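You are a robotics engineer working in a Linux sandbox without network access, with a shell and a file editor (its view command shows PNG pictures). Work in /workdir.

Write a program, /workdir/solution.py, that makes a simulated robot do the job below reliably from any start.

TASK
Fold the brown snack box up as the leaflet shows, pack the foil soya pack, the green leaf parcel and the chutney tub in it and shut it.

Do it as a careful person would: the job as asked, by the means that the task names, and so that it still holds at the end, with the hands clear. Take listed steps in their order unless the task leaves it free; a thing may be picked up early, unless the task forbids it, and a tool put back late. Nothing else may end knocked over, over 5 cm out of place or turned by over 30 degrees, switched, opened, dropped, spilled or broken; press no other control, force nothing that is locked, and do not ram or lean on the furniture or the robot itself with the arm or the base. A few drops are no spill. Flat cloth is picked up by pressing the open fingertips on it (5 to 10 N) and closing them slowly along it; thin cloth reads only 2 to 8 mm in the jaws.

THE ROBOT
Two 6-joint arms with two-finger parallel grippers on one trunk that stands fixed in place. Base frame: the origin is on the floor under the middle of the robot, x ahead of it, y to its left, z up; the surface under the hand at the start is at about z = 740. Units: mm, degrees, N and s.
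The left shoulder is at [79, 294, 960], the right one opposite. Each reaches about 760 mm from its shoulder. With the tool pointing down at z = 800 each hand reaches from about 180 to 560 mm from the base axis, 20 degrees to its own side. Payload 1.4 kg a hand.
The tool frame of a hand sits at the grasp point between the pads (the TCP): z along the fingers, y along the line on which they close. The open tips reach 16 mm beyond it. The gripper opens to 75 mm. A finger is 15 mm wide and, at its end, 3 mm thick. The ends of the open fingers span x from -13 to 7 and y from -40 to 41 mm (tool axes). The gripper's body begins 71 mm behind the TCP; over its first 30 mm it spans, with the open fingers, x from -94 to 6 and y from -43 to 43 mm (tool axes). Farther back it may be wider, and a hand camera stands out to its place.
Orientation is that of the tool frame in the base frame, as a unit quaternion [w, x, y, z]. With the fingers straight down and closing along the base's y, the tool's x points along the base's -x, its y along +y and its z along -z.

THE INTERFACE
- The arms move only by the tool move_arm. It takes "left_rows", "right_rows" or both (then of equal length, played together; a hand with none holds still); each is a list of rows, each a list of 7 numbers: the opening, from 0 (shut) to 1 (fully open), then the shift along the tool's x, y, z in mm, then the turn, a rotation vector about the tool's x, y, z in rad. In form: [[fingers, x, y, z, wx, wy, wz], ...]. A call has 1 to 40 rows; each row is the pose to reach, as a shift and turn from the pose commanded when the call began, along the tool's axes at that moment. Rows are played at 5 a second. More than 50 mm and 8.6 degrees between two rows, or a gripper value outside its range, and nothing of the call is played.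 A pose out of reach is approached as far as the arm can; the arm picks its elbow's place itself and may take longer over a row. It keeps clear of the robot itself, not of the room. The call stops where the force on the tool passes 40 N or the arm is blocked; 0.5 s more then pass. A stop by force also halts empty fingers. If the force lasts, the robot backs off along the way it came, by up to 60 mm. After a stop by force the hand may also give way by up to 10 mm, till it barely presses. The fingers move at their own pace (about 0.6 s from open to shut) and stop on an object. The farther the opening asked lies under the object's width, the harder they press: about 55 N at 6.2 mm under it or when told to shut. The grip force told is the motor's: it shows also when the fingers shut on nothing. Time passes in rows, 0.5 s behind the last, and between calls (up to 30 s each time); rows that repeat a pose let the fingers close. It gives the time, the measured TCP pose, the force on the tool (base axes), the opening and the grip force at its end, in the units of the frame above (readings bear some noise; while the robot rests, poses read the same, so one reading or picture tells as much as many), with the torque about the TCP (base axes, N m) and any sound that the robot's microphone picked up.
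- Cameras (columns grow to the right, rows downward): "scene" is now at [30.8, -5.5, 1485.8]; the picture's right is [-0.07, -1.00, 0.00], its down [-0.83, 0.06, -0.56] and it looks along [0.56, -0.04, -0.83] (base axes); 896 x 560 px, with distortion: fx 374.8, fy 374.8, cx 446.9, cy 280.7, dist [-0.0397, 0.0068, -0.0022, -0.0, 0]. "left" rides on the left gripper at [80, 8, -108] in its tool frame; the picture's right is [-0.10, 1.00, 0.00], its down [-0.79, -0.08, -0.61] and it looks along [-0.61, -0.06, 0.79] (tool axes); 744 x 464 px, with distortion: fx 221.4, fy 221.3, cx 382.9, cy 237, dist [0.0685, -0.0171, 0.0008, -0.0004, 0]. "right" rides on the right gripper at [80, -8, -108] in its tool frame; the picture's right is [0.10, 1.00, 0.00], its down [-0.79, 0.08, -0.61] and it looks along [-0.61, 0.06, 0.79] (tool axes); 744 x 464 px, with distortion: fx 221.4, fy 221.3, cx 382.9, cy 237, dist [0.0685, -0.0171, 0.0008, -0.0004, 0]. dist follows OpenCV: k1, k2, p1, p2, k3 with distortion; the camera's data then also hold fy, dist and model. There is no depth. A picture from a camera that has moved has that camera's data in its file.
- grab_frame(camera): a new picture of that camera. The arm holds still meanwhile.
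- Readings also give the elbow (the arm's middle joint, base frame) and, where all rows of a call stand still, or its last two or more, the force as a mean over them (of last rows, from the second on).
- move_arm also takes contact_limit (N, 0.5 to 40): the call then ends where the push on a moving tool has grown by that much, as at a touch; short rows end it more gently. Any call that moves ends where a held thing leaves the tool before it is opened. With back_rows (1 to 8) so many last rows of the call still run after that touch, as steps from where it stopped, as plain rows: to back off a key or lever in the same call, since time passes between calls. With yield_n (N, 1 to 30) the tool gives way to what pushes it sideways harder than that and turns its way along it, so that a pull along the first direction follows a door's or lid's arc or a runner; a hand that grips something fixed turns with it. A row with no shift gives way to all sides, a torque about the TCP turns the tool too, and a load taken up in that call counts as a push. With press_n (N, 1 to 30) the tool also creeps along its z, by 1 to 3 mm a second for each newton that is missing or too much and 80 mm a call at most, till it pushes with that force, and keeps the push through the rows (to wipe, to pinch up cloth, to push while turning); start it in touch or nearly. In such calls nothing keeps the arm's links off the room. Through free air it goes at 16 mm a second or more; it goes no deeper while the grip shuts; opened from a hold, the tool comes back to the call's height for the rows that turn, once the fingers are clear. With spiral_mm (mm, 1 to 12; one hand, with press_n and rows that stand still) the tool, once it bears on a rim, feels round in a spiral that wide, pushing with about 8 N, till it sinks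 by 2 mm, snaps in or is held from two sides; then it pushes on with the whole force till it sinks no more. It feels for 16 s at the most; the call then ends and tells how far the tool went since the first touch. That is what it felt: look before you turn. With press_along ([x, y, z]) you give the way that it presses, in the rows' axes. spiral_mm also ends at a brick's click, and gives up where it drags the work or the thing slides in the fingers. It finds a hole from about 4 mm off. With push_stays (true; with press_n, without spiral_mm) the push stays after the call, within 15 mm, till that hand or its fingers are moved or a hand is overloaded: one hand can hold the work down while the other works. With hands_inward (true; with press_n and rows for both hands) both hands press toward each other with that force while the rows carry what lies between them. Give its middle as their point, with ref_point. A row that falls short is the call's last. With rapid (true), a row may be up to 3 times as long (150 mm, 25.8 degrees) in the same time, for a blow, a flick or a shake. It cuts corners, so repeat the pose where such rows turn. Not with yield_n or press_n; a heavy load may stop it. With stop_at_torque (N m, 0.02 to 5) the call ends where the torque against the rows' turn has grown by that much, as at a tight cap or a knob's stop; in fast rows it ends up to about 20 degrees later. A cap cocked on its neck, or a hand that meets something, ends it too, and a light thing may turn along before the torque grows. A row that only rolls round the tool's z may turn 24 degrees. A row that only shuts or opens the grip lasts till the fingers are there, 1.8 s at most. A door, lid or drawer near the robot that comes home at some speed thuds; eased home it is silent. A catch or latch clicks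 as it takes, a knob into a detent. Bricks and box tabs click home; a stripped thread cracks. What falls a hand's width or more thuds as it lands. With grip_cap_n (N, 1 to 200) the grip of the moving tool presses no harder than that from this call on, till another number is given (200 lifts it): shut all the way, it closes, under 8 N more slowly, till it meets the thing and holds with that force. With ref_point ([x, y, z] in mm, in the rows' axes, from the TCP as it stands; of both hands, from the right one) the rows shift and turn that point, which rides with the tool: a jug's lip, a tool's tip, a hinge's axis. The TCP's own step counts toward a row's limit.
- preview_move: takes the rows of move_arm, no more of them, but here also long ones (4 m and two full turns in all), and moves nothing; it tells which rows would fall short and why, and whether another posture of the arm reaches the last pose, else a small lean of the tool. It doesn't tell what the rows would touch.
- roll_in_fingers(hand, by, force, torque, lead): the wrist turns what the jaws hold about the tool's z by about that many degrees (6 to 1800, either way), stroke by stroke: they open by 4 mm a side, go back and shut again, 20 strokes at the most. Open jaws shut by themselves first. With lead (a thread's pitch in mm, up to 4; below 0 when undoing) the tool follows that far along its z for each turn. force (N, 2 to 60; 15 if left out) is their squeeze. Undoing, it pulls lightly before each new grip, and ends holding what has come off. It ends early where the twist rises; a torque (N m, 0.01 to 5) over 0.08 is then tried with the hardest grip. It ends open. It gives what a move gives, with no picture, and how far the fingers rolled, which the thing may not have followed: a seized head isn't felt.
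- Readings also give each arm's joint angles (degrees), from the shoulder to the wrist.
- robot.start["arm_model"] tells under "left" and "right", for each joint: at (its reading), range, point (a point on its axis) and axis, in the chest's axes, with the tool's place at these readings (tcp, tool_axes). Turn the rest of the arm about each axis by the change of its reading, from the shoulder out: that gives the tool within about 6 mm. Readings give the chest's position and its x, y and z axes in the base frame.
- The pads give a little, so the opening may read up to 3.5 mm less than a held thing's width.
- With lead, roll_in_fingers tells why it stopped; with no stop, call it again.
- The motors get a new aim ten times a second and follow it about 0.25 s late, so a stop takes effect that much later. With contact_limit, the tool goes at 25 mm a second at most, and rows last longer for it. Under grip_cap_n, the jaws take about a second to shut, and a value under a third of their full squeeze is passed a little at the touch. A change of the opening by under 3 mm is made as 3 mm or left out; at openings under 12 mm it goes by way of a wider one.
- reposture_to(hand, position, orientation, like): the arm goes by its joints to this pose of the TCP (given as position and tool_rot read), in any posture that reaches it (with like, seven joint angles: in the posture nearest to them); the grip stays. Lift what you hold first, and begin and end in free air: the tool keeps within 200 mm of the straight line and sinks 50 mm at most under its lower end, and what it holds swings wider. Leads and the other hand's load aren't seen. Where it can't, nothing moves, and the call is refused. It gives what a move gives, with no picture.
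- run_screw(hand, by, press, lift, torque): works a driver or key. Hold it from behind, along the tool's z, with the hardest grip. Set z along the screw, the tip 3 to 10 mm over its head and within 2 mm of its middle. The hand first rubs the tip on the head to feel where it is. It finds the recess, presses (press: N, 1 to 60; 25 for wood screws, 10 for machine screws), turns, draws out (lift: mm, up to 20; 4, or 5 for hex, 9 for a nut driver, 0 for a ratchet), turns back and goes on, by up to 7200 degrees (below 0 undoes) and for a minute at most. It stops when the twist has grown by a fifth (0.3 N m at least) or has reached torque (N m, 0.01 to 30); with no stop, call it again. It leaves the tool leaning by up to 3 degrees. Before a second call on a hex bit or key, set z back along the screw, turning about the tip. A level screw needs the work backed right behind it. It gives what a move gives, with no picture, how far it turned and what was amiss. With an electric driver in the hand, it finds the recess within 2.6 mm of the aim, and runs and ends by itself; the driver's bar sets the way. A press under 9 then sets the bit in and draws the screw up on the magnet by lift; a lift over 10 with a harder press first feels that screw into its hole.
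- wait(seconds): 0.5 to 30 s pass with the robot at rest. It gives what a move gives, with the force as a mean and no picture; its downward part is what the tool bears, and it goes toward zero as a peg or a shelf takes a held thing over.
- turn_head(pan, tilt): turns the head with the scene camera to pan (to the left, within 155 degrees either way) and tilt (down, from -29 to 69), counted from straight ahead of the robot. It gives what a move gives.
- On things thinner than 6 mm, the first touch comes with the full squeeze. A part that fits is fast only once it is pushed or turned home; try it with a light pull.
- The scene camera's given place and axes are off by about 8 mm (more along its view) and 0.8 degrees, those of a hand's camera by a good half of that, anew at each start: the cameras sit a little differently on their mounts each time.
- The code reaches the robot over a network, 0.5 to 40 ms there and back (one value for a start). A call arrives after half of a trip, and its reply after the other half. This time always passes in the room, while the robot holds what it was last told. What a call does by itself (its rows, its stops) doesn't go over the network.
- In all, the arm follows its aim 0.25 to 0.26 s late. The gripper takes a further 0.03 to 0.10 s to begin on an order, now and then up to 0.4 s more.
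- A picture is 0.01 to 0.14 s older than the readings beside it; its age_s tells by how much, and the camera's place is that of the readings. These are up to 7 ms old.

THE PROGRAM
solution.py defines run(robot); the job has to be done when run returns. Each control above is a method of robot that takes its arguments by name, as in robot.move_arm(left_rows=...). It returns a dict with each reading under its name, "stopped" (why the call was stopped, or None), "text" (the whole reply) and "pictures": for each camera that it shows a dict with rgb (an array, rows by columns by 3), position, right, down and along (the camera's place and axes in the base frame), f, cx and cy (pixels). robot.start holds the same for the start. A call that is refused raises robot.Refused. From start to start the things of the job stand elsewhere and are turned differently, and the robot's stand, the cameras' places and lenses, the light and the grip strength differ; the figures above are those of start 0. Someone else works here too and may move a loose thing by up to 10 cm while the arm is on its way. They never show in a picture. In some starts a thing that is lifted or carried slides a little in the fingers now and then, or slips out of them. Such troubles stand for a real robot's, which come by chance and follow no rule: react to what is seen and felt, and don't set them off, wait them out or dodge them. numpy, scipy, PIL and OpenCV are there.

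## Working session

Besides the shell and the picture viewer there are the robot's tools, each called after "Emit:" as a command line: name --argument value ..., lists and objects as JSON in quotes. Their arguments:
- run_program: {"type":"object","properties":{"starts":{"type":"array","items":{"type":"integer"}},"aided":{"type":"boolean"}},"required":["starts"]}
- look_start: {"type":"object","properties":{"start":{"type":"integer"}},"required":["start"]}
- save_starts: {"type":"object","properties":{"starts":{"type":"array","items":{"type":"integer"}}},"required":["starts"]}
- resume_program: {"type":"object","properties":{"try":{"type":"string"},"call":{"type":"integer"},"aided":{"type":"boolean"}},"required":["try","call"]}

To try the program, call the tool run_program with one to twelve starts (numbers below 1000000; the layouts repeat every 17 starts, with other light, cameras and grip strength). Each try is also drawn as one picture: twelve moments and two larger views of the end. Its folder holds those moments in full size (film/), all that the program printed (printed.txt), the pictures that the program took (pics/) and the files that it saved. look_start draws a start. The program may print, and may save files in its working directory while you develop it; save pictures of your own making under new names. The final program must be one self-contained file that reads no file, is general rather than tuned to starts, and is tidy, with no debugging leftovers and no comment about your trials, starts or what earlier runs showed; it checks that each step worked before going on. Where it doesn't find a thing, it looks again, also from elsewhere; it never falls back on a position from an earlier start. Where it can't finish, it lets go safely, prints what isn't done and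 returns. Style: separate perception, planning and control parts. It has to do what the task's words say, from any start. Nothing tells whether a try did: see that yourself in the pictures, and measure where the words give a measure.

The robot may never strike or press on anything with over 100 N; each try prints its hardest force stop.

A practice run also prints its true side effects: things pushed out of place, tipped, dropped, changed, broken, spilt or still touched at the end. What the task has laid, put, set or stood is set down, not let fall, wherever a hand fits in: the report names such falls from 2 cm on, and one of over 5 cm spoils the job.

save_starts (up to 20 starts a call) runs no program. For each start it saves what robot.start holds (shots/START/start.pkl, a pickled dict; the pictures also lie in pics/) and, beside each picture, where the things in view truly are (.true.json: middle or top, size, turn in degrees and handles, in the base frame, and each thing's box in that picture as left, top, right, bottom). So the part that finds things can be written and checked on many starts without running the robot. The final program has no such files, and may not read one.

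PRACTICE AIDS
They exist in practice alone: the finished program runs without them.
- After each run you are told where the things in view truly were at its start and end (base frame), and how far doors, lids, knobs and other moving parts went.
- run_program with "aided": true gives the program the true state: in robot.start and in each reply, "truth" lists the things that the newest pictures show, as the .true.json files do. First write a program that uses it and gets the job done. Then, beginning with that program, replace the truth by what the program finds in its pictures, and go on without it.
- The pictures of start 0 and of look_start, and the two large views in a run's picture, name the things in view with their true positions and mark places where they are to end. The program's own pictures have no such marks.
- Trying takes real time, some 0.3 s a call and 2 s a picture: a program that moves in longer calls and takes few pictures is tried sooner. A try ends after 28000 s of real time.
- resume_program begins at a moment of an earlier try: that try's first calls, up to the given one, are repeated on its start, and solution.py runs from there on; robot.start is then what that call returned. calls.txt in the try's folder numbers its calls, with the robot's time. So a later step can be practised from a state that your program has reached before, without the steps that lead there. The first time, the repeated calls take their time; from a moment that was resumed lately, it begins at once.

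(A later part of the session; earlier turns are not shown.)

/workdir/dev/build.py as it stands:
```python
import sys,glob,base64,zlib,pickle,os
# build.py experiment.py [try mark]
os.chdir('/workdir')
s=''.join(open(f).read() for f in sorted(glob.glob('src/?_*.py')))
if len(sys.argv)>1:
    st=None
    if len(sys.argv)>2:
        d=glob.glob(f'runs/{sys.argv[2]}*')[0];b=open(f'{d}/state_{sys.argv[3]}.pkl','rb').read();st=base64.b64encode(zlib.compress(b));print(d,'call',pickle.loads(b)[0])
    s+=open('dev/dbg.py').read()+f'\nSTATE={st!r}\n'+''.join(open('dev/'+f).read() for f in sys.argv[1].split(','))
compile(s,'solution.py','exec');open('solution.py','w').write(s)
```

Emit:
run_program --starts '[29,102,113,136,137,139,140,141,142,143,145,146]' --aided true

```text
start 29: the program ran to its end; ended at 1505 s after 821 calls; force stops 0; side effects: none; picture: runs/101_start29/film.png
truly, at the start (base frame, mm): brown snack box middle [428.0, -80.0, 741.0], turned -160.0 degrees; foil soya pack middle [350.0, 214.0, 750.0], turned 130.0 degrees; brown snack box inside top [429.0, -82.0, 743.0], turned -160.0 degrees; green leaf parcel middle [532.0, 286.0, 750.0], turned 82.0 degrees; chutney tub middle [564.0, 159.0, 750.0], turned -69.0 degrees; brown snack box right side middle [322.0, -119.0, 741.0], turned to 0.0 degrees (shut 90.0, open 0.0); brown snack box right front ear middle [281.0, -9.0, 741.0], turned to -0.0 degrees (shut 90.0, open 0.0); brown snack box right back ear middle [363.0, -229.0, 741.0], turned to 0.0 degrees (shut 90.0, open 0.0); brown snack box front wall middle [387.0, 31.0, 741.0], turned to -0.0 degrees (shut 90.0, open 0.0); brown snack box wall top middle [377.0, 59.0, 741.0], turned to -0.0 degrees (shut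 90.0, open 0.0); brown snack box inner wall middle [366.0, 87.0, 741.0], turned to -0.0 degrees (shut 90.0, open 0.0); brown snack box back wall middle [469.0, -191.0, 741.0], turned to -0.0 degrees (shut 90.0, open 0.0); brown snack box left side middle [534.0, -41.0, 741.0], turned to 0.0 degrees (shut 90.0, open 0.0); brown snack box left front ear middle [493.0, 70.0, 741.0], turned to -0.0 degrees (shut 90.0, open 0.0); brown snack box right lid wing middle [413.0, -336.0, 741.0], turned to 0.0 degrees (shut 90.0, open 0.0); brown snack box left back ear middle [575.0, -151.0, 741.0], turned to 0.0 degrees (shut 90.0, open 0.0)
truly, at the end (base frame, mm): brown snack box back wall middle [385.0, -112.0, 768.0], turned to 87.6 degrees (shut 90.0, open 0.0); brown snack box wall top middle [371.0, 68.0, 794.0], turned to 90.5 degrees (shut 90.0, open 0.0); brown snack box front wall middle [370.0, 72.0, 768.0], turned to 89.5 degrees (shut 90.0, open 0.0); brown snack box inner wall middle [371.0, 65.0, 768.0], turned to 88.7 degrees (shut 90.0, open 0.0); brown snack box lid flap middle [371.0, 60.0, 771.0], turned to 86.9 degrees (shut 90.0, open 0.0)
truly, parts that move: brown snack box right side turns from 90 (shut) to 0 (open) degrees: 0 at the start, 0 to 153.3 on the way, 89.4 at the end; brown snack box right front ear turns from 90 (shut) to 0 (open) degrees: -0 at the start, -48.5 to 162.3 on the way, 89.6 at the end; brown snack box right back ear turns from 90 (shut) to 0 (open) degrees: 0 at the start, -48.9 to 162.2 on the way, 89.5 at the end; brown snack box front wall turns from 90 (shut) to 0 (open) degrees: -0 at the start, -1.6 to 90.5 on the way, 89.5 at the end; brown snack box wall top turns from 90 (shut) to 0 (open) degrees: -0 at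 the start, -0.2 to 96 on the way, 90.5 at the end; brown snack box inner wall turns from 90 (shut) to 0 (open) degrees: -0 at the start, -0 to 105.3 on the way, 88.7 at the end; brown snack box back wall turns from 90 (shut) to 0 (open) degrees: -0 at the start, -2.1 to 90.5 on the way, 87.6 at the end; brown snack box left side turns from 90 (shut) to 0 (open) degrees: 0 at the start, 0 to 147.4 on the way, 89.4 at the end

start 102: the program ran to its end; ended at 1601 s after 910 calls; force stops 0; side effects: none; picture: runs/101_start102/film.png
truly, at the start (base frame, mm): brown snack box middle [456.0, -72.0, 741.0], turned -165.0 degrees; foil soya pack middle [407.0, 190.0, 750.0], turned 29.0 degrees; brown snack box inside top [456.0, -74.0, 743.0], turned -165.0 degrees; green leaf parcel middle [540.0, 312.0, 750.0], turned 55.0 degrees; chutney tub middle [661.0, 146.0, 750.0], turned -19.0 degrees; brown snack box right side middle [347.0, -102.0, 741.0], turned to 0.0 degrees (shut 90.0, open 0.0); brown snack box right front ear middle [316.0, 11.0, 741.0], turned to -0.0 degrees (shut 90.0, open 0.0); brown snack box right back ear middle [378.0, -215.0, 741.0], turned to 0.0 degrees (shut 90.0, open 0.0); brown snack box front wall middle [425.0, 42.0, 741.0], turned to -0.0 degrees (shut 90.0, open 0.0); brown snack box back wall middle [487.0, -186.0, 741.0], turned to -0.0 degrees (shut 90.0, open 0.0); brown snack box wall top middle [417.0, 71.0, 741.0], turned to -0.0 degrees (shut 90.0, open 0.0); brown snack box inner wall middle [409.0, 99.0, 741.0], turned to -0.0 degrees (shut 90.0, open 0.0); brown snack box right lid wing middle [418.0, -326.0, 741.0], turned to 0.0 degrees (shut 90.0, open 0.0); brown snack box left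 side middle [565.0, -42.0, 741.0], turned to 0.0 degrees (shut 90.0, open 0.0); brown snack box lid middle [517.0, -295.0, 741.0], turned to 0.0 degrees (shut 90.0, open 0.0); brown snack box left front ear middle [534.0, 71.0, 741.0], turned to -0.0 degrees (shut 90.0, open 0.0)
truly, at the end (base frame, mm): brown snack box wall top middle [397.0, 73.0, 795.0], turned to 87.6 degrees (shut 90.0, open 0.0); brown snack box back wall middle [405.0, -108.0, 768.0], turned to 87.8 degrees (shut 90.0, open 0.0); brown snack box front wall middle [397.0, 76.0, 768.0], turned to 89.5 degrees (shut 90.0, open 0.0); brown snack box inner wall middle [397.0, 69.0, 769.0], turned to 91.6 degrees (shut 90.0, open 0.0); brown snack box lid flap middle [398.0, 64.0, 766.0], turned to 85.4 degrees (shut 90.0, open 0.0)
truly, parts that move: brown snack box right side turns from 90 (shut) to 0 (open) degrees: 0 at the start, 0 to 160.1 on the way, 89.7 at the end; brown snack box right front ear turns from 90 (shut) to 0 (open) degrees: -0 at the start, -75.6 to 162.6 on the way, 89.6 at the end; brown snack box right back ear turns from 90 (shut) to 0 (open) degrees: 0 at the start, -75.6 to 160.3 on the way, 89.7 at the end; brown snack box front wall turns from 90 (shut) to 0 (open) degrees: -0 at the start, -0.2 to 90.4 on the way, 89.5 at the end; brown snack box back wall turns from 90 (shut) to 0 (open) degrees: -0 at the start, -2.2 to 90.5 on the way, 87.8 at the end; brown snack box wall top turns from 90 (shut) to 0 (open) degrees: -0 at the start, -0.1 to 97.1 on the way, 87.6 at the end; brown snack box inner wall turns from 90 (shut) to 0 (open) degrees: -0 at the start, -0 to 108.1 on the way, 91.6 at the end; brown snack box right lid wing turns from 90 (shut)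 to 0 (open) degrees: 0 at the start, 0 to 153 on the way, 91 at the end

start 113: the program ran to its end; ended at 1612 s after 867 calls; force stops 0; side effects: none; picture: runs/101_start113/film.png
truly, at the start (base frame, mm): brown snack box middle [463.0, -282.0, 741.0], turned -161.0 degrees; foil soya pack middle [497.0, 146.0, 750.0], turned -157.0 degrees; brown snack box inside top [464.0, -284.0, 743.0], turned -161.0 degrees; green leaf parcel middle [654.0, -138.0, 750.0], turned 119.0 degrees; chutney tub middle [614.0, 34.0, 750.0], turned -17.0 degrees; brown snack box right side middle [356.0, -320.0, 741.0], turned to 0.0 degrees (shut 90.0, open 0.0); brown snack box right front ear middle [318.0, -209.0, 741.0], turned to -0.0 degrees (shut 90.0, open 0.0); brown snack box front wall middle [424.0, -171.0, 741.0], turned to -0.0 degrees (shut 90.0, open 0.0); brown snack box wall top middle [414.0, -142.0, 741.0], turned to -0.0 degrees (shut 90.0, open 0.0); brown snack box right back ear middle [396.0, -431.0, 741.0], turned to 0.0 degrees (shut 90.0, open 0.0); brown snack box inner wall middle [404.0, -115.0, 741.0], turned to -0.0 degrees (shut 90.0, open 0.0); brown snack box back wall middle [502.0, -394.0, 741.0], turned to -0.0 degrees (shut 90.0, open 0.0); brown snack box left side middle [570.0, -245.0, 741.0], turned to 0.0 degrees (shut 90.0, open 0.0); brown snack box left front ear middle [531.0, -134.0, 741.0], turned to -0.0 degrees (shut 90.0, open 0.0); brown snack box left back ear middle [609.0, -356.0, 741.0], turned to 0.0 degrees (shut 90.0, open 0.0); brown snack box right lid wing middle [444.0, -538.0, 741.0], turned to 0.0 degrees (shut 90.0, open 0.0)
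truly, at the end (base frame, mm): cup rack middle [415.0, 735.0, 748.0], turned -90.0 degrees; brown snack box wall top middle [404.0, 71.0, 794.0], turned to 91.4 degrees (shut 90.0, open 0.0); brown snack box front wall middle [404.0, 75.0, 768.0], turned to 89.5 degrees (shut 90.0, open 0.0); brown snack box back wall middle [404.0, -110.0, 768.0], turned to 87.7 degrees (shut 90.0, open 0.0); brown snack box inner wall middle [404.0, 67.0, 768.0], turned to 87.8 degrees (shut 90.0, open 0.0)
truly, parts that move: brown snack box right side turns from 90 (shut) to 0 (open) degrees: 0 at the start, 0 to 152.7 on the way, 89.5 at the end; brown snack box right front ear turns from 90 (shut) to 0 (open) degrees: -0 at the start, -46.3 to 162.5 on the way, 89.6 at the end; brown snack box front wall turns from 90 (shut) to 0 (open) degrees: -0 at the start, -1.4 to 90.5 on the way, 89.5 at the end; brown snack box wall top turns from 90 (shut) to 0 (open) degrees: -0 at the start, -0.2 to 97 on the way, 91.4 at the end; brown snack box right back ear turns from 90 (shut) to 0 (open) degrees: 0 at the start, -46.7 to 161.8 on the way, 89.5 at the end; brown snack box inner wall turns from 90 (shut) to 0 (open) degrees: -0 at the start, -0 to 111.3 on the way, 87.8 at the end; brown snack box back wall turns from 90 (shut) to 0 (open) degrees: -0 at the start, -2.2 to 90.5 on the way, 87.7 at the end; brown snack box left side turns from 90 (shut) to 0 (open) degrees: 0 at the start, 0 to 148.5 on the way, 90 at the end

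start 136: the program ran to its end; ended at 1611 s after 933 calls; force stops 0; side effects: none; picture: runs/101_start136/film.png
truly, at the start (base frame, mm): brown snack box middle [456.0, -72.0, 741.0], turned -165.0 degrees; foil soya pack middle [407.0, 190.0, 750.0], turned 29.0 degrees; brown snack box inside top [456.0, -74.0, 743.0], turned -165.0 degrees; green leaf parcel middle [540.0, 312.0, 750.0], turned 55.0 degrees; chutney tub middle [661.0, 146.0, 750.0], turned -19.0 degrees; brown snack box right front ear middle [316.0, 11.0, 741.0], turned to -0.0 degrees (shut 90.0, open 0.0); brown snack box right side middle [346.0, -102.0, 741.0], turned to 0.0 degrees (shut 90.0, open 0.0); brown snack box inner wall middle [409.0, 99.0, 741.0], turned to -0.0 degrees (shut 90.0, open 0.0); brown snack box wall top middle [417.0, 71.0, 741.0], turned to -0.0 degrees (shut 90.0, open 0.0); brown snack box front wall middle [425.0, 42.0, 741.0], turned to -0.0 degrees (shut 90.0, open 0.0); brown snack box right back ear middle [378.0, -215.0, 741.0], turned to 0.0 degrees (shut 90.0, open 0.0); brown snack box left front ear middle [534.0, 71.0, 741.0], turned to -0.0 degrees (shut 90.0, open 0.0); brown snack box back wall middle [487.0, -186.0, 741.0], turned to -0.0 degrees (shut 90.0, open 0.0); brown snack box left side middle [565.0, -43.0, 741.0], turned to 0.0 degrees (shut 90.0, open 0.0); brown snack box right lid wing middle [418.0, -326.0, 741.0], turned to 0.0 degrees (shut 90.0, open 0.0); brown snack box left back ear middle [596.0, -156.0, 741.0], turned to 0.0 degrees (shut 90.0, open 0.0)
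truly, at the end (base frame, mm): brown snack box wall top middle [392.0, 90.0, 795.0], turned to 89.4 degrees (shut 90.0, open 0.0); brown snack box front wall middle [392.0, 93.0, 768.0], turned to 89.5 degrees (shut 90.0, open 0.0); brown snack box back wall middle [403.0, -91.0, 768.0], turned to 87.7 degrees (shut 90.0, open 0.0); brown snack box inner wall middle [392.0, 86.0, 768.0], turned to 89.8 degrees (shut 90.0, open 0.0); brown snack box lid flap middle [393.0, 82.0, 769.0], turned to 86.3 degrees (shut 90.0, open 0.0)
truly, parts that move: brown snack box right front ear turns from 90 (shut) to 0 (open) degrees: -0 at the start, -55.5 to 162.5 on the way, 89.6 at the end; brown snack box right side turns from 90 (shut) to 0 (open) degrees: 0 at the start, 0 to 155.3 on the way, 89.5 at the end; brown snack box inner wall turns from 90 (shut) to 0 (open) degrees: -0 at the start, -0 to 109.2 on the way, 89.8 at the end; brown snack box wall top turns from 90 (shut) to 0 (open) degrees: -0 at the start, -0.1 to 96.5 on the way, 89.4 at the end; brown snack box front wall turns from 90 (shut) to 0 (open) degrees: -0 at the start, -0.1 to 90.5 on the way, 89.5 at the end; brown snack box right back ear turns from 90 (shut) to 0 (open) degrees: 0 at the start, -55.9 to 161.6 on the way, 89.5 at the end; brown snack box left front ear turns from 90 (shut) to 0 (open) degrees: -0 at the start, -53.7 to 162.2 on the way, 89.7 at the end; brown snack box back wall turns from 90 (shut) to 0 (open) degrees: -0 at the start, -2.2 to 90.5 on the way, 87.7 at the end

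start 137: the program ran to its end; ended at 1482 s after 805 calls; force stops 0; side effects: none; picture: runs/101_start137/film.png
truly, at the start (base frame, mm): brown snack box middle [335.0, -57.0, 741.0], turned 178.0 degrees; foil soya pack middle [301.0, 226.0, 750.0], turned 67.0 degrees; brown snack box inside top [334.0, -59.0, 743.0], turned 178.0 degrees; green leaf parcel middle [465.0, 278.0, 750.0], turned -94.0 degrees; chutney tub middle [539.0, 15.0, 750.0], turned -43.0 degrees; brown snack box back wall middle [330.0, -176.0, 741.0], turned to -0.0 degrees (shut 90.0, open 0.0); brown snack box right side middle [221.0, -53.0, 741.0], turned to 0.0 degrees (shut 90.0, open 0.0); brown snack box left side middle [448.0, -62.0, 741.0], turned to 0.0 degrees (shut 90.0, open 0.0); brown snack box right back ear middle [217.0, -170.0, 741.0], turned to 0.0 degrees (shut 90.0, open 0.0); brown snack box front wall middle [339.0, 61.0, 741.0], turned to -0.0 degrees (shut 90.0, open 0.0); brown snack box inner wall middle [342.0, 120.0, 741.0], turned to -0.0 degrees (shut 90.0, open 0.0); brown snack box left back ear middle [443.0, -180.0, 741.0], turned to 0.0 degrees (shut 90.0, open 0.0); brown snack box wall top middle [341.0, 91.0, 741.0], turned to -0.0 degrees (shut 90.0, open 0.0); brown snack box right front ear middle [226.0, 65.0, 741.0], turned to -0.0 degrees (shut 90.0, open 0.0); brown snack box left front ear middle [452.0, 55.0, 741.0], turned to -0.0 degrees (shut 90.0, open 0.0); brown snack box lid middle [325.0, -289.0, 741.0], turned to 0.0 degrees (shut 90.0, open 0.0)
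truly, at the end (base frame, mm): brown snack box back wall middle [384.0, -103.0, 768.0], turned to 87.7 degrees (shut 90.0, open 0.0); brown snack box wall top middle [364.0, 77.0, 794.0], turned to 90.8 degrees (shut 90.0, open 0.0); brown snack box front wall middle [364.0, 81.0, 768.0], turned to 89.5 degrees (shut 90.0, open 0.0); brown snack box inner wall middle [365.0, 74.0, 768.0], turned to 88.4 degrees (shut 90.0, open 0.0); brown snack box lid flap middle [365.0, 69.0, 766.0], turned to 85.3 degrees (shut 90.0, open 0.0)
truly, parts that move: brown snack box back wall turns from 90 (shut) to 0 (open) degrees: -0 at the start, -1.2 to 90.5 on the way, 87.7 at the end; brown snack box right side turns from 90 (shut) to 0 (open) degrees: 0 at the start, 0 to 156.8 on the way, 89.7 at the end; brown snack box left side turns from 90 (shut) to 0 (open) degrees: 0 at the start, 0 to 152.2 on the way, 89.7 at the end; brown snack box right back ear turns from 90 (shut) to 0 (open) degrees: 0 at the start, -60.9 to 162.5 on the way, 89.6 at the end; brown snack box front wall turns from 90 (shut) to 0 (open) degrees: -0 at the start, -0.8 to 90.4 on the way, 89.5 at the end; brown snack box inner wall turns from 90 (shut) to 0 (open) degrees: -0 at the start, -0 to 110.1 on the way, 88.4 at the end; brown snack box left back ear turns from 90 (shut) to 0 (open) degrees: 0 at the start, -44.7 to 157 on the way, 89.6 at the end; brown snack box wall top turns from 90 (shut) to 0 (open) degrees: -0 at the start, -0.1 to 96.8 on the way, 90.8 at the end

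start 139: the program ran to its end; ended at 1729 s after 922 calls; force stops 0; side effects: none; picture: runs/101_start139/film.png
truly, at the start (base frame, mm): brown snack box middle [509.0, -126.0, 741.0], turned 172.0 degrees; foil soya pack middle [446.0, 175.0, 750.0], turned 6.0 degrees; brown snack box inside top [509.0, -128.0, 743.0], turned 172.0 degrees; green leaf parcel middle [575.0, 243.0, 750.0], turned 90.0 degrees; chutney tub middle [635.0, 39.0, 750.0], turned -131.0 degrees; brown snack box right front ear middle [413.0, 6.0, 741.0], turned to -0.0 degrees (shut 90.0, open 0.0); brown snack box right side middle [397.0, -111.0, 741.0], turned to 0.0 degrees (shut 90.0, open 0.0); brown snack box right back ear middle [382.0, -227.0, 741.0], turned to 0.0 degrees (shut 90.0, open 0.0); brown snack box inner wall middle [533.0, 50.0, 741.0], turned to -0.0 degrees (shut 90.0, open 0.0); brown snack box wall top middle [529.0, 21.0, 741.0], turned to -0.0 degrees (shut 90.0, open 0.0); brown snack box front wall middle [525.0, -9.0, 741.0], turned to -0.0 degrees (shut 90.0, open 0.0); brown snack box right lid wing middle [376.0, -345.0, 741.0], turned to 0.0 degrees (shut 90.0, open 0.0); brown snack box back wall middle [493.0, -243.0, 741.0], turned to -0.0 degrees (shut 90.0, open 0.0); brown snack box left front ear middle [637.0, -25.0, 741.0], turned to -0.0 degrees (shut 90.0, open 0.0); brown snack box lid middle [478.0, -355.0, 741.0], turned to 0.0 degrees (shut 90.0, open 0.0)
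truly, at the end (base frame, mm): brown snack box wall top middle [402.0, 100.0, 794.0], turned to 91.2 degrees (shut 90.0, open 0.0); brown snack box front wall middle [402.0, 103.0, 768.0], turned to 89.5 degrees (shut 90.0, open 0.0); brown snack box inner wall middle [402.0, 96.0, 768.0], turned to 88.1 degrees (shut 90.0, open 0.0); cup rack middle [415.0, 785.0, 748.0], turned -90.0 degrees; brown snack box back wall middle [409.0, -81.0, 768.0], turned to 87.8 degrees (shut 90.0, open 0.0)
truly, parts that move: brown snack box right front ear turns from 90 (shut) to 0 (open) degrees: -0 at the start, -25.5 to 162.2 on the way, 89.6 at the end; brown snack box right side turns from 90 (shut) to 0 (open) degrees: 0 at the start, 0 to 146.2 on the way, 89.6 at the end; brown snack box right back ear turns from 90 (shut) to 0 (open) degrees: 0 at the start, -25.5 to 162.2 on the way, 89.6 at the end; brown snack box inner wall turns from 90 (shut) to 0 (open) degrees: -0 at the start, -0 to 106.9 on the way, 88.1 at the end; brown snack box wall top turns from 90 (shut) to 0 (open) degrees: -0 at the start, -0.2 to 96.3 on the way, 91.2 at the end; brown snack box front wall turns from 90 (shut) to 0 (open) degrees: -0 at the start, -0.3 to 90.4 on the way, 89.5 at the end; brown snack box right lid wing turns from 90 (shut) to 0 (open) degrees: 0 at the start, 0 to 152.7 on the way, 90.7 at the end; brown snack box back wall turns from 90 (shut) to 0 (open) degrees: -0 at the start, -2.2 to 90.5 on the way, 87.8 at the end

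start 140: the program ran to its end; ended at 1510 s after 839 calls; force stops 0; side effects: none; picture: runs/101_start140/film.png
truly, at the start (base frame, mm): brown snack box middle [296.0, -70.0, 741.0], turned -179.0 degrees; foil soya pack middle [253.0, 212.0, 750.0], turned 150.0 degrees; brown snack box inside top [296.0, -72.0, 743.0], turned -179.0 degrees; green leaf parcel middle [410.0, 191.0, 750.0], turned -70.0 degrees; chutney tub middle [598.0, 119.0, 750.0], turned -119.0 degrees; brown snack box left side middle [409.0, -69.0, 741.0], turned to 0.0 degrees (shut 90.0, open 0.0); brown snack box back wall middle [297.0, -189.0, 741.0], turned to -0.0 degrees (shut 90.0, open 0.0); brown snack box front wall middle [294.0, 48.0, 741.0], turned to -0.0 degrees (shut 90.0, open 0.0); brown snack box right side middle [182.0, -72.0, 741.0], turned to 0.0 degrees (shut 90.0, open 0.0); brown snack box left back ear middle [410.0, -186.0, 741.0], turned to 0.0 degrees (shut 90.0, open 0.0); brown snack box left front ear middle [407.0, 49.0, 741.0], turned to -0.0 degrees (shut 90.0, open 0.0); brown snack box wall top middle [294.0, 78.0, 741.0], turned to -0.0 degrees (shut 90.0, open 0.0); brown snack box inner wall middle [293.0, 107.0, 741.0], turned to -0.0 degrees (shut 90.0, open 0.0); brown snack box right back ear middle [184.0, -189.0, 741.0], turned to 0.0 degrees (shut 90.0, open 0.0); brown snack box right front ear middle [181.0, 46.0, 741.0], turned to -0.0 degrees (shut 90.0, open 0.0); brown snack box lid middle [299.0, -302.0, 741.0], turned to 0.0 degrees (shut 90.0, open 0.0)
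truly, at the end (base frame, mm): brown snack box back wall middle [359.0, -101.0, 768.0], turned to 87.7 degrees (shut 90.0, open 0.0); brown snack box wall top middle [340.0, 80.0, 794.0], turned to 91.0 degrees (shut 90.0, open 0.0); cup rack middle [265.0, 835.0, 748.0], turned -90.0 degrees; brown snack box front wall middle [340.0, 83.0, 768.0], turned to 89.5 degrees (shut 90.0, open 0.0); leaflet middle [614.0, -216.0, 873.0], turned -78.0 degrees; brown snack box inner wall middle [341.0, 76.0, 768.0], turned to 88.3 degrees (shut 90.0, open 0.0); brown snack box lid flap middle [341.0, 71.0, 770.0], turned to 86.7 degrees (shut 90.0, open 0.0); brown snack box right lid wing middle [269.0, -21.0, 773.0], turned to 90.8 degrees (shut 90.0, open 0.0)
truly, parts that move: brown snack box left side turns from 90 (shut) to 0 (open) degrees: 0 at the start, 0 to 154.3 on the way, 89.4 at the end; brown snack box back wall turns from 90 (shut) to 0 (open) degrees: -0 at the start, -1.5 to 90.5 on the way, 87.7 at the end; brown snack box front wall turns from 90 (shut) to 0 (open) degrees: -0 at the start, -0.5 to 90.4 on the way, 89.5 at the end; brown snack box right side turns from 90 (shut) to 0 (open) degrees: 0 at the start, 0 to 151.3 on the way, 89.4 at the end; brown snack box left back ear turns from 90 (shut) to 0 (open) degrees: 0 at the start, -52.5 to 155.7 on the way, 89.5 at the end; brown snack box left front ear turns from 90 (shut) to 0 (open) degrees: -0 at the start, -52.1 to 158.7 on the way, 89.6 at the end; brown snack box wall top turns from 90 (shut) to 0 (open) degrees: -0 at the start, -0.2 to 97.3 on the way, 91 at the end; brown snack box inner wall turns from 90 (shut) to 0 (open) degrees: -0 at the start, -0 to 108 on the way, 88.3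 at the end

start 141: the program ran to its end; ended at 1474 s after 815 calls; force stops 0; side effects: none; picture: runs/101_start141/film.png
truly, at the start (base frame, mm): brown snack box middle [366.0, -126.0, 741.0], turned 160.0 degrees; foil soya pack middle [597.0, 176.0, 750.0], turned 158.0 degrees; brown snack box inside top [365.0, -128.0, 743.0], turned 160.0 degrees; green leaf parcel middle [505.0, 284.0, 750.0], turned -13.0 degrees; chutney tub middle [414.0, 157.0, 750.0], turned 177.0 degrees; brown snack box right side middle [259.0, -88.0, 741.0], turned to 0.0 degrees (shut 90.0, open 0.0); brown snack box front wall middle [406.0, -15.0, 741.0], turned to -0.0 degrees (shut 90.0, open 0.0); brown snack box right front ear middle [299.0, 23.0, 741.0], turned to -0.0 degrees (shut 90.0, open 0.0); brown snack box back wall middle [326.0, -237.0, 741.0], turned to -0.0 degrees (shut 90.0, open 0.0); brown snack box right back ear middle [220.0, -199.0, 741.0], turned to 0.0 degrees (shut 90.0, open 0.0); brown snack box wall top middle [416.0, 14.0, 741.0], turned to -0.0 degrees (shut 90.0, open 0.0); brown snack box left side middle [472.0, -164.0, 741.0], turned to -0.0 degrees (shut 90.0, open 0.0); brown snack box inner wall middle [426.0, 41.0, 741.0], turned to -0.0 degrees (shut 90.0, open 0.0); brown snack box left front ear middle [512.0, -53.0, 741.0], turned to -0.0 degrees (shut 90.0, open 0.0); brown snack box left back ear middle [433.0, -275.0, 741.0], turned to 0.0 degrees (shut 90.0, open 0.0); brown snack box lid middle [288.0, -344.0, 741.0], turned to 0.0 degrees (shut 90.0, open 0.0)
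truly, at the end (base frame, mm): brown snack box back wall middle [412.0, -100.0, 768.0], turned to 87.7 degrees (shut 90.0, open 0.0); brown snack box wall top middle [401.0, 80.0, 794.0], turned to 91.2 degrees (shut 90.0, open 0.0); brown snack box front wall middle [401.0, 84.0, 768.0], turned to 89.5 degrees (shut 90.0, open 0.0); brown snack box inner wall middle [401.0, 77.0, 768.0], turned to 88.0 degrees (shut 90.0, open 0.0); brown snack box lid flap middle [401.0, 72.0, 769.0], turned to 86.2 degrees (shut 90.0, open 0.0); cup rack middle [315.0, 835.0, 748.0], turned -90.0 degrees
truly, parts that move: brown snack box right side turns from 90 (shut) to 0 (open) degrees: 0 at the start, 0 to 159.4 on the way, 89.5 at the end; brown snack box front wall turns from 90 (shut) to 0 (open) degrees: -0 at the start, -1.1 to 90.4 on the way, 89.5 at the end; brown snack box right front ear turns from 90 (shut) to 0 (open) degrees: -0 at the start, -68.8 to 162.6 on the way, 89.6 at the end; brown snack box back wall turns from 90 (shut) to 0 (open) degrees: -0 at the start, -1.6 to 90.5 on the way, 87.7 at the end; brown snack box right back ear turns from 90 (shut) to 0 (open) degrees: 0 at the start, -69.2 to 162.2 on the way, 89.5 at the end; brown snack box wall top turns from 90 (shut) to 0 (open) degrees: -0 at the start, -0.2 to 91.2 on the way, 91.2 at the end; brown snack box left side turns from 90 (shut) to 0 (open) degrees: -0 at the start, -0 to 160.3 on the way, 89.5 at the end; brown snack box inner wall turns from 90 (shut) to 0 (open) degrees: -0 at the start, -0 to 105.4 on the way, 88 at the end

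start 142: the program ran to its end; ended at 1531 s after 905 calls; force stops 0; side effects: none; picture: runs/101_start142/film.png
truly, at the start (base frame, mm): brown snack box middle [414.0, -35.0, 741.0], turned 146.0 degrees; foil soya pack middle [343.0, 250.0, 750.0], turned 120.0 degrees; brown snack box inside top [413.0, -37.0, 743.0], turned 146.0 degrees; green leaf parcel middle [519.0, 263.0, 750.0], turned 127.0 degrees; chutney tub middle [639.0, 199.0, 750.0], turned -158.0 degrees; brown snack box right back ear middle [254.0, -69.0, 741.0], turned to 0.0 degrees (shut 90.0, open 0.0); brown snack box right side middle [321.0, 29.0, 741.0], turned to 0.0 degrees (shut 90.0, open 0.0); brown snack box right front ear middle [387.0, 126.0, 741.0], turned to -0.0 degrees (shut 90.0, open 0.0); brown snack box back wall middle [347.0, -133.0, 741.0], turned to -0.0 degrees (shut 90.0, open 0.0); brown snack box right lid wing middle [197.0, -171.0, 741.0], turned to 0.0 degrees (shut 90.0, open 0.0); brown snack box lid middle [284.0, -226.0, 741.0], turned to -0.0 degrees (shut 90.0, open 0.0); brown snack box left back ear middle [441.0, -196.0, 741.0], turned to 0.0 degrees (shut 90.0, open 0.0); brown snack box inner wall middle [514.0, 111.0, 741.0], turned to -0.0 degrees (shut 90.0, open 0.0); brown snack box wall top middle [498.0, 87.0, 741.0], turned to -0.0 degrees (shut 90.0, open 0.0); brown snack box front wall middle [481.0, 62.0, 741.0], turned to -0.0 degrees (shut 90.0, open 0.0); brown snack box left side middle [507.0, -99.0, 741.0], turned to -0.0 degrees (shut 90.0, open 0.0)
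truly, at the end (base frame, mm): brown snack box back wall middle [386.0, -92.0, 768.0], turned to 87.7 degrees (shut 90.0, open 0.0); brown snack box wall top middle [371.0, 89.0, 794.0], turned to 92.3 degrees (shut 90.0, open 0.0); brown snack box front wall middle [371.0, 92.0, 768.0], turned to 89.5 degrees (shut 90.0, open 0.0); brown snack box inner wall middle [371.0, 85.0, 768.0], turned to 86.9 degrees (shut 90.0, open 0.0); brown snack box lid flap middle [372.0, 81.0, 770.0], turned to 86.7 degrees (shut 90.0, open 0.0)
truly, parts that move: brown snack box right back ear turns from 90 (shut) to 0 (open) degrees: 0 at the start, -61.9 to 161.9 on the way, 89.5 at the end; brown snack box right side turns from 90 (shut) to 0 (open) degrees: 0 at the start, 0 to 157.1 on the way, 89.6 at the end; brown snack box right front ear turns from 90 (shut) to 0 (open) degrees: -0 at the start, -61.6 to 162.9 on the way, 89.6 at the end; brown snack box back wall turns from 90 (shut) to 0 (open) degrees: -0 at the start, -2 to 90.5 on the way, 87.7 at the end; brown snack box right lid wing turns from 90 (shut) to 0 (open) degrees: 0 at the start, -1.4 to 153 on the way, 91.1 at the end; brown snack box lid turns from 90 (shut) to 0 (open) degrees: -0 at the start, -3.4 to 93 on the way, 93 at the end; brown snack box left back ear turns from 90 (shut) to 0 (open) degrees: 0 at the start, -54.1 to 151.7 on the way, 89.5 at the end; brown snack box inner wall turns from 90 (shut) to 0 (open) degrees: -0 at the start, -0 to 103.3 on the way, 86.9 at the end

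start 143: the program ran to its end; ended at 1446 s after 797 calls; force stops 0; side effects: none; picture: runs/101_start143/film.png
truly, at the start (base frame, mm): brown snack box middle [342.0, -2.0, 741.0], turned -165.0 degrees; foil soya pack middle [311.0, 342.0, 750.0], turned -113.0 degrees; brown snack box inside top [343.0, -4.0, 743.0], turned -165.0 degrees; green leaf parcel middle [491.0, 335.0, 750.0], turned 63.0 degrees; chutney tub middle [460.0, 206.0, 750.0], turned -74.0 degrees; brown snack box right side middle [233.0, -32.0, 741.0], turned to 0.0 degrees (shut 90.0, open 0.0); brown snack box inner wall middle [296.0, 169.0, 741.0], turned to -0.0 degrees (shut 90.0, open 0.0); brown snack box right front ear middle [203.0, 82.0, 741.0], turned to -0.0 degrees (shut 90.0, open 0.0); brown snack box wall top middle [304.0, 141.0, 741.0], turned to -0.0 degrees (shut 90.0, open 0.0); brown snack box front wall middle [311.0, 112.0, 741.0], turned to -0.0 degrees (shut 90.0, open 0.0); brown snack box right back ear middle [264.0, -145.0, 741.0], turned to 0.0 degrees (shut 90.0, open 0.0); brown snack box back wall middle [373.0, -116.0, 741.0], turned to -0.0 degrees (shut 90.0, open 0.0); brown snack box left front ear middle [421.0, 141.0, 741.0], turned to -0.0 degrees (shut 90.0, open 0.0); brown snack box left side middle [452.0, 27.0, 741.0], turned to 0.0 degrees (shut 90.0, open 0.0); brown snack box left back ear middle [482.0, -86.0, 741.0], turned to 0.0 degrees (shut 90.0, open 0.0); brown snack box right lid wing middle [305.0, -256.0, 741.0], turned to 0.0 degrees (shut 90.0, open 0.0)
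truly, at the end (base frame, mm): brown snack box back wall middle [383.0, -105.0, 768.0], turned to 87.7 degrees (shut 90.0, open 0.0); brown snack box wall top middle [373.0, 76.0, 794.0], turned to 93.3 degrees (shut 90.0, open 0.0); brown snack box front wall middle [373.0, 79.0, 768.0], turned to 89.5 degrees (shut 90.0, open 0.0); brown snack box inner wall middle [373.0, 72.0, 768.0], turned to 85.9 degrees (shut 90.0, open 0.0); brown snack box lid flap middle [374.0, 67.0, 770.0], turned to 86.7 degrees (shut 90.0, open 0.0)
truly, parts that move: brown snack box right side turns from 90 (shut) to 0 (open) degrees: 0 at the start, 0 to 157.7 on the way, 89.6 at the end; brown snack box inner wall turns from 90 (shut) to 0 (open) degrees: -0 at the start, -0 to 106.6 on the way, 85.9 at the end; brown snack box right front ear turns from 90 (shut) to 0 (open) degrees: -0 at the start, -63.4 to 162.1 on the way, 89.6 at the end; brown snack box wall top turns from 90 (shut) to 0 (open) degrees: -0 at the start, -0.1 to 97.3 on the way, 93.3 at the end; brown snack box front wall turns from 90 (shut) to 0 (open) degrees: -0 at the start, -0.7 to 90.4 on the way, 89.5 at the end; brown snack box right back ear turns from 90 (shut) to 0 (open) degrees: 0 at the start, -63.8 to 161.3 on the way, 89.5 at the end; brown snack box back wall turns from 90 (shut) to 0 (open) degrees: -0 at the start, -1.2 to 90.5 on the way, 87.7 at the end; brown snack box left front ear turns from 90 (shut) to 0 (open) degrees: -0 at the start, -62.1 to 153.9 on the way, 89.6 at the end

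start 145: the program ran to its end; ended at 1551 s after 862 calls; force stops 0; side effects: none; picture: runs/101_start145/film.png
truly, at the start (base frame, mm): brown snack box middle [361.0, -145.0, 741.0], turned -174.0 degrees; foil soya pack middle [330.0, 156.0, 750.0], turned -90.0 degrees; brown snack box inside top [362.0, -146.0, 743.0], turned -174.0 degrees; green leaf parcel middle [475.0, 150.0, 750.0], turned -145.0 degrees; chutney tub middle [551.0, 35.0, 750.0], turned 130.0 degrees; brown snack box inner wall middle [342.0, 32.0, 741.0], turned to -0.0 degrees (shut 90.0, open 0.0); brown snack box wall top middle [345.0, 3.0, 741.0], turned to -0.0 degrees (shut 90.0, open 0.0); brown snack box right front ear middle [236.0, -40.0, 741.0], turned to -0.0 degrees (shut 90.0, open 0.0); brown snack box right side middle [249.0, -157.0, 741.0], turned to 0.0 degrees (shut 90.0, open 0.0); brown snack box front wall middle [348.0, -27.0, 741.0], turned to -0.0 degrees (shut 90.0, open 0.0); brown snack box left front ear middle [461.0, -15.0, 741.0], turned to -0.0 degrees (shut 90.0, open 0.0); brown snack box right back ear middle [262.0, -274.0, 741.0], turned to 0.0 degrees (shut 90.0, open 0.0); brown snack box back wall middle [375.0, -262.0, 741.0], turned to -0.0 degrees (shut 90.0, open 0.0); brown snack box left side middle [474.0, -132.0, 741.0], turned to 0.0 degrees (shut 90.0, open 0.0); brown snack box left back ear middle [487.0, -249.0, 741.0], turned to 0.0 degrees (shut 90.0, open 0.0); brown snack box right lid wing middle [285.0, -389.0, 741.0], turned to 0.0 degrees (shut 90.0, open 0.0)
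truly, at the end (base frame, mm): brown snack box back wall middle [394.0, -120.0, 768.0], turned to 87.7 degrees (shut 90.0, open 0.0); cup rack middle [315.0, 785.0, 748.0], turned -90.0 degrees; brown snack box wall top middle [391.0, 61.0, 794.0], turned to 93.7 degrees (shut 90.0, open 0.0); brown snack box front wall middle [391.0, 65.0, 768.0], turned to 89.5 degrees (shut 90.0, open 0.0); brown snack box inner wall middle [391.0, 58.0, 768.0], turned to 85.5 degrees (shut 90.0, open 0.0)
truly, parts that move: brown snack box inner wall turns from 90 (shut) to 0 (open) degrees: -0 at the start, -0 to 110.9 on the way, 85.5 at the end; brown snack box wall top turns from 90 (shut) to 0 (open) degrees: -0 at the start, -0.2 to 96.1 on the way, 93.7 at the end; brown snack box right front ear turns from 90 (shut) to 0 (open) degrees: -0 at the start, -73 to 162.5 on the way, 89.6 at the end; brown snack box right side turns from 90 (shut) to 0 (open) degrees: 0 at the start, 0 to 159.2 on the way, 89.7 at the end; brown snack box front wall turns from 90 (shut) to 0 (open) degrees: -0 at the start, -2.1 to 90.4 on the way, 89.5 at the end; brown snack box left front ear turns from 90 (shut) to 0 (open) degrees: -0 at the start, -50.3 to 160.7 on the way, 89.6 at the end; brown snack box right back ear turns from 90 (shut) to 0 (open) degrees: 0 at the start, -73 to 160.4 on the way, 89.5 at the end; brown snack box back wall turns from 90 (shut) to 0 (open) degrees: -0 at the start, -1.3 to 90.5 on the way, 87.7 at the end

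start 146: the program ran to its end; ended at 1532 s after 896 calls; force stops 1, the hardest at 40 N; side effects: none; picture: runs/101_start146/film.png
truly, at the start (base frame, mm): brown snack box middle [379.0, -263.0, 741.0], turned -179.0 degrees; foil soya pack middle [356.0, 47.0, 750.0], turned -158.0 degrees; brown snack box inside top [379.0, -264.0, 743.0], turned -179.0 degrees; green leaf parcel middle [647.0, 34.0, 750.0], turned 179.0 degrees; chutney tub middle [605.0, -125.0, 750.0], turned -160.0 degrees; brown snack box right side middle [266.0, -265.0, 741.0], turned to -0.0 degrees (shut 90.0, open 0.0); brown snack box right front ear middle [263.0, -147.0, 741.0], turned to -0.0 degrees (shut 90.0, open 0.0); brown snack box right back ear middle [268.0, -382.0, 741.0], turned to 0.0 degrees (shut 90.0, open 0.0); brown snack box front wall middle [376.0, -144.0, 741.0], turned to -0.0 degrees (shut 90.0, open 0.0); brown snack box back wall middle [381.0, -381.0, 741.0], turned to -0.0 degrees (shut 90.0, open 0.0); brown snack box wall top middle [376.0, -114.0, 741.0], turned to -0.0 degrees (shut 90.0, open 0.0); brown snack box inner wall middle [375.0, -85.0, 741.0], turned to -0.0 degrees (shut 90.0, open 0.0); brown snack box left side middle [492.0, -260.0, 741.0], turned to 0.0 degrees (shut 90.0, open 0.0); brown snack box left front ear middle [489.0, -143.0, 741.0], turned to -0.0 degrees (shut 90.0, open 0.0); brown snack box left back ear middle [494.0, -378.0, 741.0], turned to 0.0 degrees (shut 90.0, open 0.0); brown snack box right lid wing middle [281.0, -499.0, 741.0], turned to 0.0 degrees (shut 90.0, open 0.0)
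truly, at the end (base frame, mm): cup rack middle [365.0, 735.0, 748.0], turned -90.0 degrees; brown snack box back wall middle [393.0, -113.0, 768.0], turned to 87.7 degrees (shut 90.0, open 0.0); brown snack box wall top middle [381.0, 68.0, 794.0], turned to 92.0 degrees (shut 90.0, open 0.0); brown snack box front wall middle [381.0, 71.0, 768.0], turned to 89.5 degrees (shut 90.0, open 0.0); brown snack box inner wall middle [382.0, 64.0, 768.0], turned to 87.2 degrees (shut 90.0, open 0.0); brown snack box lid flap middle [382.0, 59.0, 768.0], turned to 86.1 degrees (shut 90.0, open 0.0)
truly, parts that move: brown snack box right side turns from 90 (shut) to 0 (open) degrees: -0 at the start, -0 to 159.4 on the way, 89.5 at the end; brown snack box right front ear turns from 90 (shut) to 0 (open) degrees: -0 at the start, -68.6 to 162 on the way, 89.6 at the end; brown snack box right back ear turns from 90 (shut) to 0 (open) degrees: 0 at the start, -69 to 162 on the way, 89.5 at the end; brown snack box front wall turns from 90 (shut) to 0 (open) degrees: -0 at the start, -1.4 to 90.4 on the way, 89.5 at the end; brown snack box back wall turns from 90 (shut) to 0 (open) degrees: -0 at the start, -1.8 to 90.5 on the way, 87.7 at the end; brown snack box wall top turns from 90 (shut) to 0 (open) degrees: -0 at the start, -0.2 to 96.4 on the way, 92 at the end; brown snack box inner wall turns from 90 (shut) to 0 (open) degrees: -0 at the start, -0 to 104.3 on the way, 87.2 at the end; brown snack box left side turns from 90 (shut) to 0 (open) degrees: 0 at the start, 0 to 159.5 on the way, 90.3 at the end
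```

```bash
cd /workdir/dev; python build.py; python M.py 101
```

```text
start29 v11,11 as p5 p24 p39 p69 c93 s p21 p37 p70 c86 e89 s e90 e90 s e91 s 405:FW++88 s BW28 pt s w91 pt s w93 pt w60 pk pk pk pt 783:SH98/89,87 821 DONE t=1504 @(391,-14,741,5,t0)
start102 v11,11 as as p-2 p1 p15 p28 p64 c80 s p <221 pry:21 row 13 (right ): blocked ( on something outside)>15 p <238 pry:21 row 13 (right ): blocked>29 p70 c88 s c96 [312 RBE=-22/-43*] s [335 RBE=-22/-43] e-31/-42 [373 RBE=-22/-43] s [395 RBE=-22/-43] e88 [422 RBE=-22/-43] s [444 RBE=-22/-43] e-22/-43 e90 s 522:FW++88 BW27 s w90 pt s w94 pt w59 pk pk pk pt 869:SH86,93 910 DONE t=1600 @(413,-8,741,2,t0) FL=85
start113 v11,11 as as 108:rk 122:rk as [140 locate unseen err [ 2.7 0.2 -0.7]] p(P20)13 p22 p(P20)28 p(P20)50 dr p(P24)60 s c92 p21 p35 p69 c87 s e90 s e89 e90 s e89 s 518:FW++89 BW15 s w0/-10 pt s w95 pt w61 pk pk pk pt 832:SH82/91,98/88 867 DONE t=1612 @(421,0,741,0,t0)
start136 v11,11 as as p(P22)-1 p(P22)0 p(P23)17 p(P21)30 p(P21)55 p(P21)70 s c93 p24 p <254 pry:21 row 13 (left ): blocked>37 p68 c91 s e89 s e89 s e91 e91 s 491:FW <529 roll_fron:63 left row 1 (row 1: arm can't take that pose from this posture; short by 0.0 mm a>++89 s BW27 pt s w91 pt s w94 pt w60 pk pk [830 locate [6.2 2. 0.5] err [ 7.7 -0.7 -0.3]] pk pt 898:SH87,92 933 DONE t=1610 @(420,-1,741,2,t0)
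start137 v11,11 as p21 p39 p70 c90 s p1 p5 p21 p36 p71 c95 s e89 s e90 s e89 e90 s 468:FW <510 roll_fron:60 row 4 (left ): held thing left tool>++89 BW27 w89 pt s w93 pt w60 pk pk pk pt 767:SH98/88,86 805 DONE t=1481 @(387,-16,741,5,t0) FL=85
start139 v11,11 as 79:rk as p(P28)2 p(P27)13 p(P28)21 p(P27)35 dr p <188 pry:19 row 6 (right ): blocked ( on something outside)>65 c <199 crease_ov:10 row 16 (right ): blocked ( on something outside)>87 p <214 pry:21 row 14 (right ): blocked ( on something outside)>2 p <227 pry:21 row 14 (right ): blocked ( on something outside)>2 p <241 pry:21 row 14 (right ): blocked ( on something outside)>2 p <253 pry:21 row 14 (right ): blocked>2 p <266 pry:21 row 14 (right ): blocked ( on something outside)>3 p <279 pry:21 row 14 (right ): blocked ( on something outside)>4 p <296 pry:21 row 14 (right ): blocked>18 s p <334 pry:21 row 13 (right ): blocked>35 p69 c <357 crease_ov:11 row 20 (right ): blocked ( on something outside)>76 c <375 crease_ov:11 row 20 (right ): blocked ( on something outside)>82 c94 s e89 e93 e91 e92 s 546:FW++89 s BW27 pt s w91 pt s w94 pt w82/91 pk pk [827 locate [ 7. 2.6 -1. ] err [ 7.7 -0.7 -2.1]] pk pt 887:SH82/91,98/88 922 DONE t=1728 @(421,5,741,2,t0) FL=85
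start140 v11,11 as as as <113 moved chutney tub> <113 INT chutney tub has moved> as p20 p33 p69 c91 s p13 p28 p66 c90 s e89 e91 e89 e92 s 435:FW(P32)++87 s(P21) BW28 pt s w91 pt s w90 pt w61 pk pk pk pt 797:SH98/88,86 839 DONE t=1509 @(368,-30,741,5,t0)
start141 v11,11 as as p23 p50 p71 c95 p18/24 p38 p70 c95 s e88 s e91 s e89 s e90 s 425:FW++89 BW24 s w90 pt s w95 pt w62 pk <679 moved foil soya pack> <679 INT foil soya pack has moved> pk [692 locate [ 2.4 1.1 -3.6] err [ 6.6 0.7 -3.9]] pk pk pt 779:SH82/91,98/88 815 DONE t=1474 @(387,-13,741,3,t0)
start142 v11,11 as p21 p37 p70 c93 p23 p40 p71 c91 s e89 s e91 s e88 s e89 s 447:FW++89 s BW26 pt s w91 pt s w98/88 pt w82/92 pk pk pk pt 860:SH82/92,98/87 905 DONE t=1531 @(391,-15,741,5,t0)
start143 v11,11 p29/24 p53 p73 c93 s p20 s p36 p68 c94 s e89 s e91 e91 s e89 s 429:FW++88 BW28 s w91 pt s w98/89 pt w82/92 pk pk pk pt 753:SH82/93,98/86 797 DONE t=1445 @(387,-13,741,1,t0)
start145 v11,11 as as as p24 p44 p71 c91 s p24 p36 p64 c96 s e88 s e92 s e90 s e88 s 469:FW++87 s BW29 pt s w92 pt s w94 pt w82/91 pk pk pk pt 826:SH82/94,98/86 862 DONE t=1551 @(386,-17,741,2,t0)
start146 v11,11 as [66 locate unseen err [-0.2 -0.4 -0.6]] as [89 locate unseen err [ 2.1 -1.8 -0.8]] as(P22) p21 p38 p71 c95 p25 p52 p <236 pry:21 row 1 (right ): 40 N >INT52 p70 c <264 crease_ov:11 row 18 (right ): blocked>INT72 s c91 e87 e90 e-27/-39 s e90 s 481:FW++88 BW28 s w90 pt s w94 pt w59 pk pk <786 pack:4/put_down:5 row 8 (left ): held thing left tool>INT pk pk pt 856:SH82/92,98/87 896 DONE t=1532 @(391,-21,741,4,t0)
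```

```bash
cd /workdir/dev; bash L 101_start139 195 345 | cut -c1-150; bash T 101_start139 205 260 | grep -v "^#" | cut -c1-120
```

```text
/workdir/runs/101_start139
195   look (439,-76,-5) RS=65 RFE=-0 RBE=1
195 crease_over right yaw-90 tilt-25 lean35 RS P14 
199 ! crease_ov:10 stop row 16 (right hand): blocked (outside) => (442,-78,-5) RS=87 RFE=-10 RBE=-11
207 pry dip3 squeeze13 right yaw-90 tilt22 along-35 LS P10 
214 ! pry:21 stop row 14 (right hand): blocked (outside) => (445,-79,-5) LS=2 LFE=1 LBE=1
220 pry dip2 squeeze16 right yaw-90 tilt21 along-35 LS P10 
227 ! pry:21 stop row 14 (right hand): blocked (outside) => (446,-80,-5) LS=2 LFE=1 LBE=1
233 pry dip4 squeeze10 right yaw-90 tilt21 along-35 LS P10 
241 ! pry:21 stop row 14 (right hand): blocked (outside) => (449,-81,-5) LS=2 LFE=1 LBE=1
247 pry dip2 squeeze13 right yaw-90 tilt21 along-35 LS P10 
253 ! pry:21 stop row 14 (right hand): blocked => (449,-82,-5) LS=2 LFE=2 LBE=1
259 pry dip4 squeeze16 right yaw-90 tilt20 along-35 LS P10 
266 ! pry:21 stop row 14 (right hand): blocked (outside) => (452,-83,-6) LS=3 LFE=1 LBE=1
272 pry dip3 squeeze13 right yaw-90 tilt21 along-35 LS P10 
279 ! pry:21 stop row 14 (right hand): blocked (outside) => (455,-84,-6) LS=4 LFE=-0 LBE=0
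285 pry dip2 squeeze16 right yaw-90 tilt20 along-35 LS P10 
296 ! pry:21 stop row 14 (right hand): blocked => (449,-84,-7) LS=18 LFE=1 LBE=1
302 slide right yaw-90 ->(402,-90,7) RS P0  => (403,-92,6) RS=88
323 pry dip4 squeeze10 right yaw-90 LS P1 
334 ! pry:21 stop row 13 (right hand): blocked => (389,-97,6) LS=35 LFE=0 LBE=0
340 pry dip2 squeeze13 right yaw90 LS P1 
212 :18 R10 F[-4 -1 20] w74.6 
213 :19 R6 F[0 0 27] w62.6 @(445,-78,741,-5,t0) 
214 :21 R14 F[-2 0 3] w9.4 
215 :25 R12 F[3 0 -2] w75.0 
225 :18 R10 F[-6 -2 20] w75.0 
226 :19 R6 F[2 -1 28] w62.7 @(448,-79,741,-5,t0) 
227 :21 R14 F[-1 0 3] w3.2 
228 :25 R12 F[2 1 -2] w74.6 
239 :18 R10 F[-5 -2 20] w74.1 
240 :19 R6 F[3 -1 29] w63.9 
241 :21 R14 F[-2 -1 3] w0.0 @(450,-80,742,-5,t0) 
242 :25 R13 F[2 2 -2] w75.0 
251 :18 R10 F[-1 -1 20] w75.0 
252 :19 R6 F[2 0 27] w62.7 @(452,-81,741,-5,t0) 
253 :21 R14 F[-1 -1 3] w0.0 @(450,-82,742,-5,t0) 
254 :25 R13 F[3 1 -2] w75.0 
```

```bash
cd /workdir/dev; cat prystat.py
```

```text
import glob,re,pickle,sys,numpy as np
out=[]
for d in sorted(sum([glob.glob(f'/workdir/runs/{p}*') for p in sys.argv[1:]],[])):
    L=open(d+'/trace.txt').read().split('\n');log={n:r for n,k,r in pickle.load(open(d+'/log.pkl','rb'))}
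    A={'RS':0,'LS':0};cur=None
    for l in L:
        w=l.split()
        if len(w)<3: continue
        if w[0]=='#' and w[2]=='pry': cur=l;N={}
        elif re.fullmatch(r'pry:\d+',w[1]): N[w[1]]=int(w[0])
        elif w[0]=='#' and w[2]=='look':
            m=re.search(r'([LR]S)=(-?\d+)',l)
            if cur and m and len(N)>2:
                if A[m[1]]<8:
                    n=list(N.values());h=re.search('left|right',cur)[0];r=log[n[1]];g=lambda k,df=0:int((re.search(k+r'(-?\d+)',cur) or [0,df])[1]);s=1 if m[1]=='RS' else -1
                    out.append((m[1],h[0],g('yaw'),f"{d.split('start')[1]}:t{g('tilt')}d{g('dip')}l{g('lean',45)} T{s*log[n[0]][h+'_ft_torque'][1]:.1f},{s*r[h+'_ft_torque'][1]:.1f} w{r[h+'_gripper_width']:.0f} g{r[h+'_grip_force']:.0f} w{log[n[2]][h+'_gripper_width']:.0f}>{m[2]}"))
                cur=None
            if m: A[m[1]]=int(m[2])
from itertools import groupby
for k,g in groupby(sorted(out,key=lambda r:r[:3]),key=lambda r:r[:3]): print(*k,' | '.join(r[3] for r in g))
```

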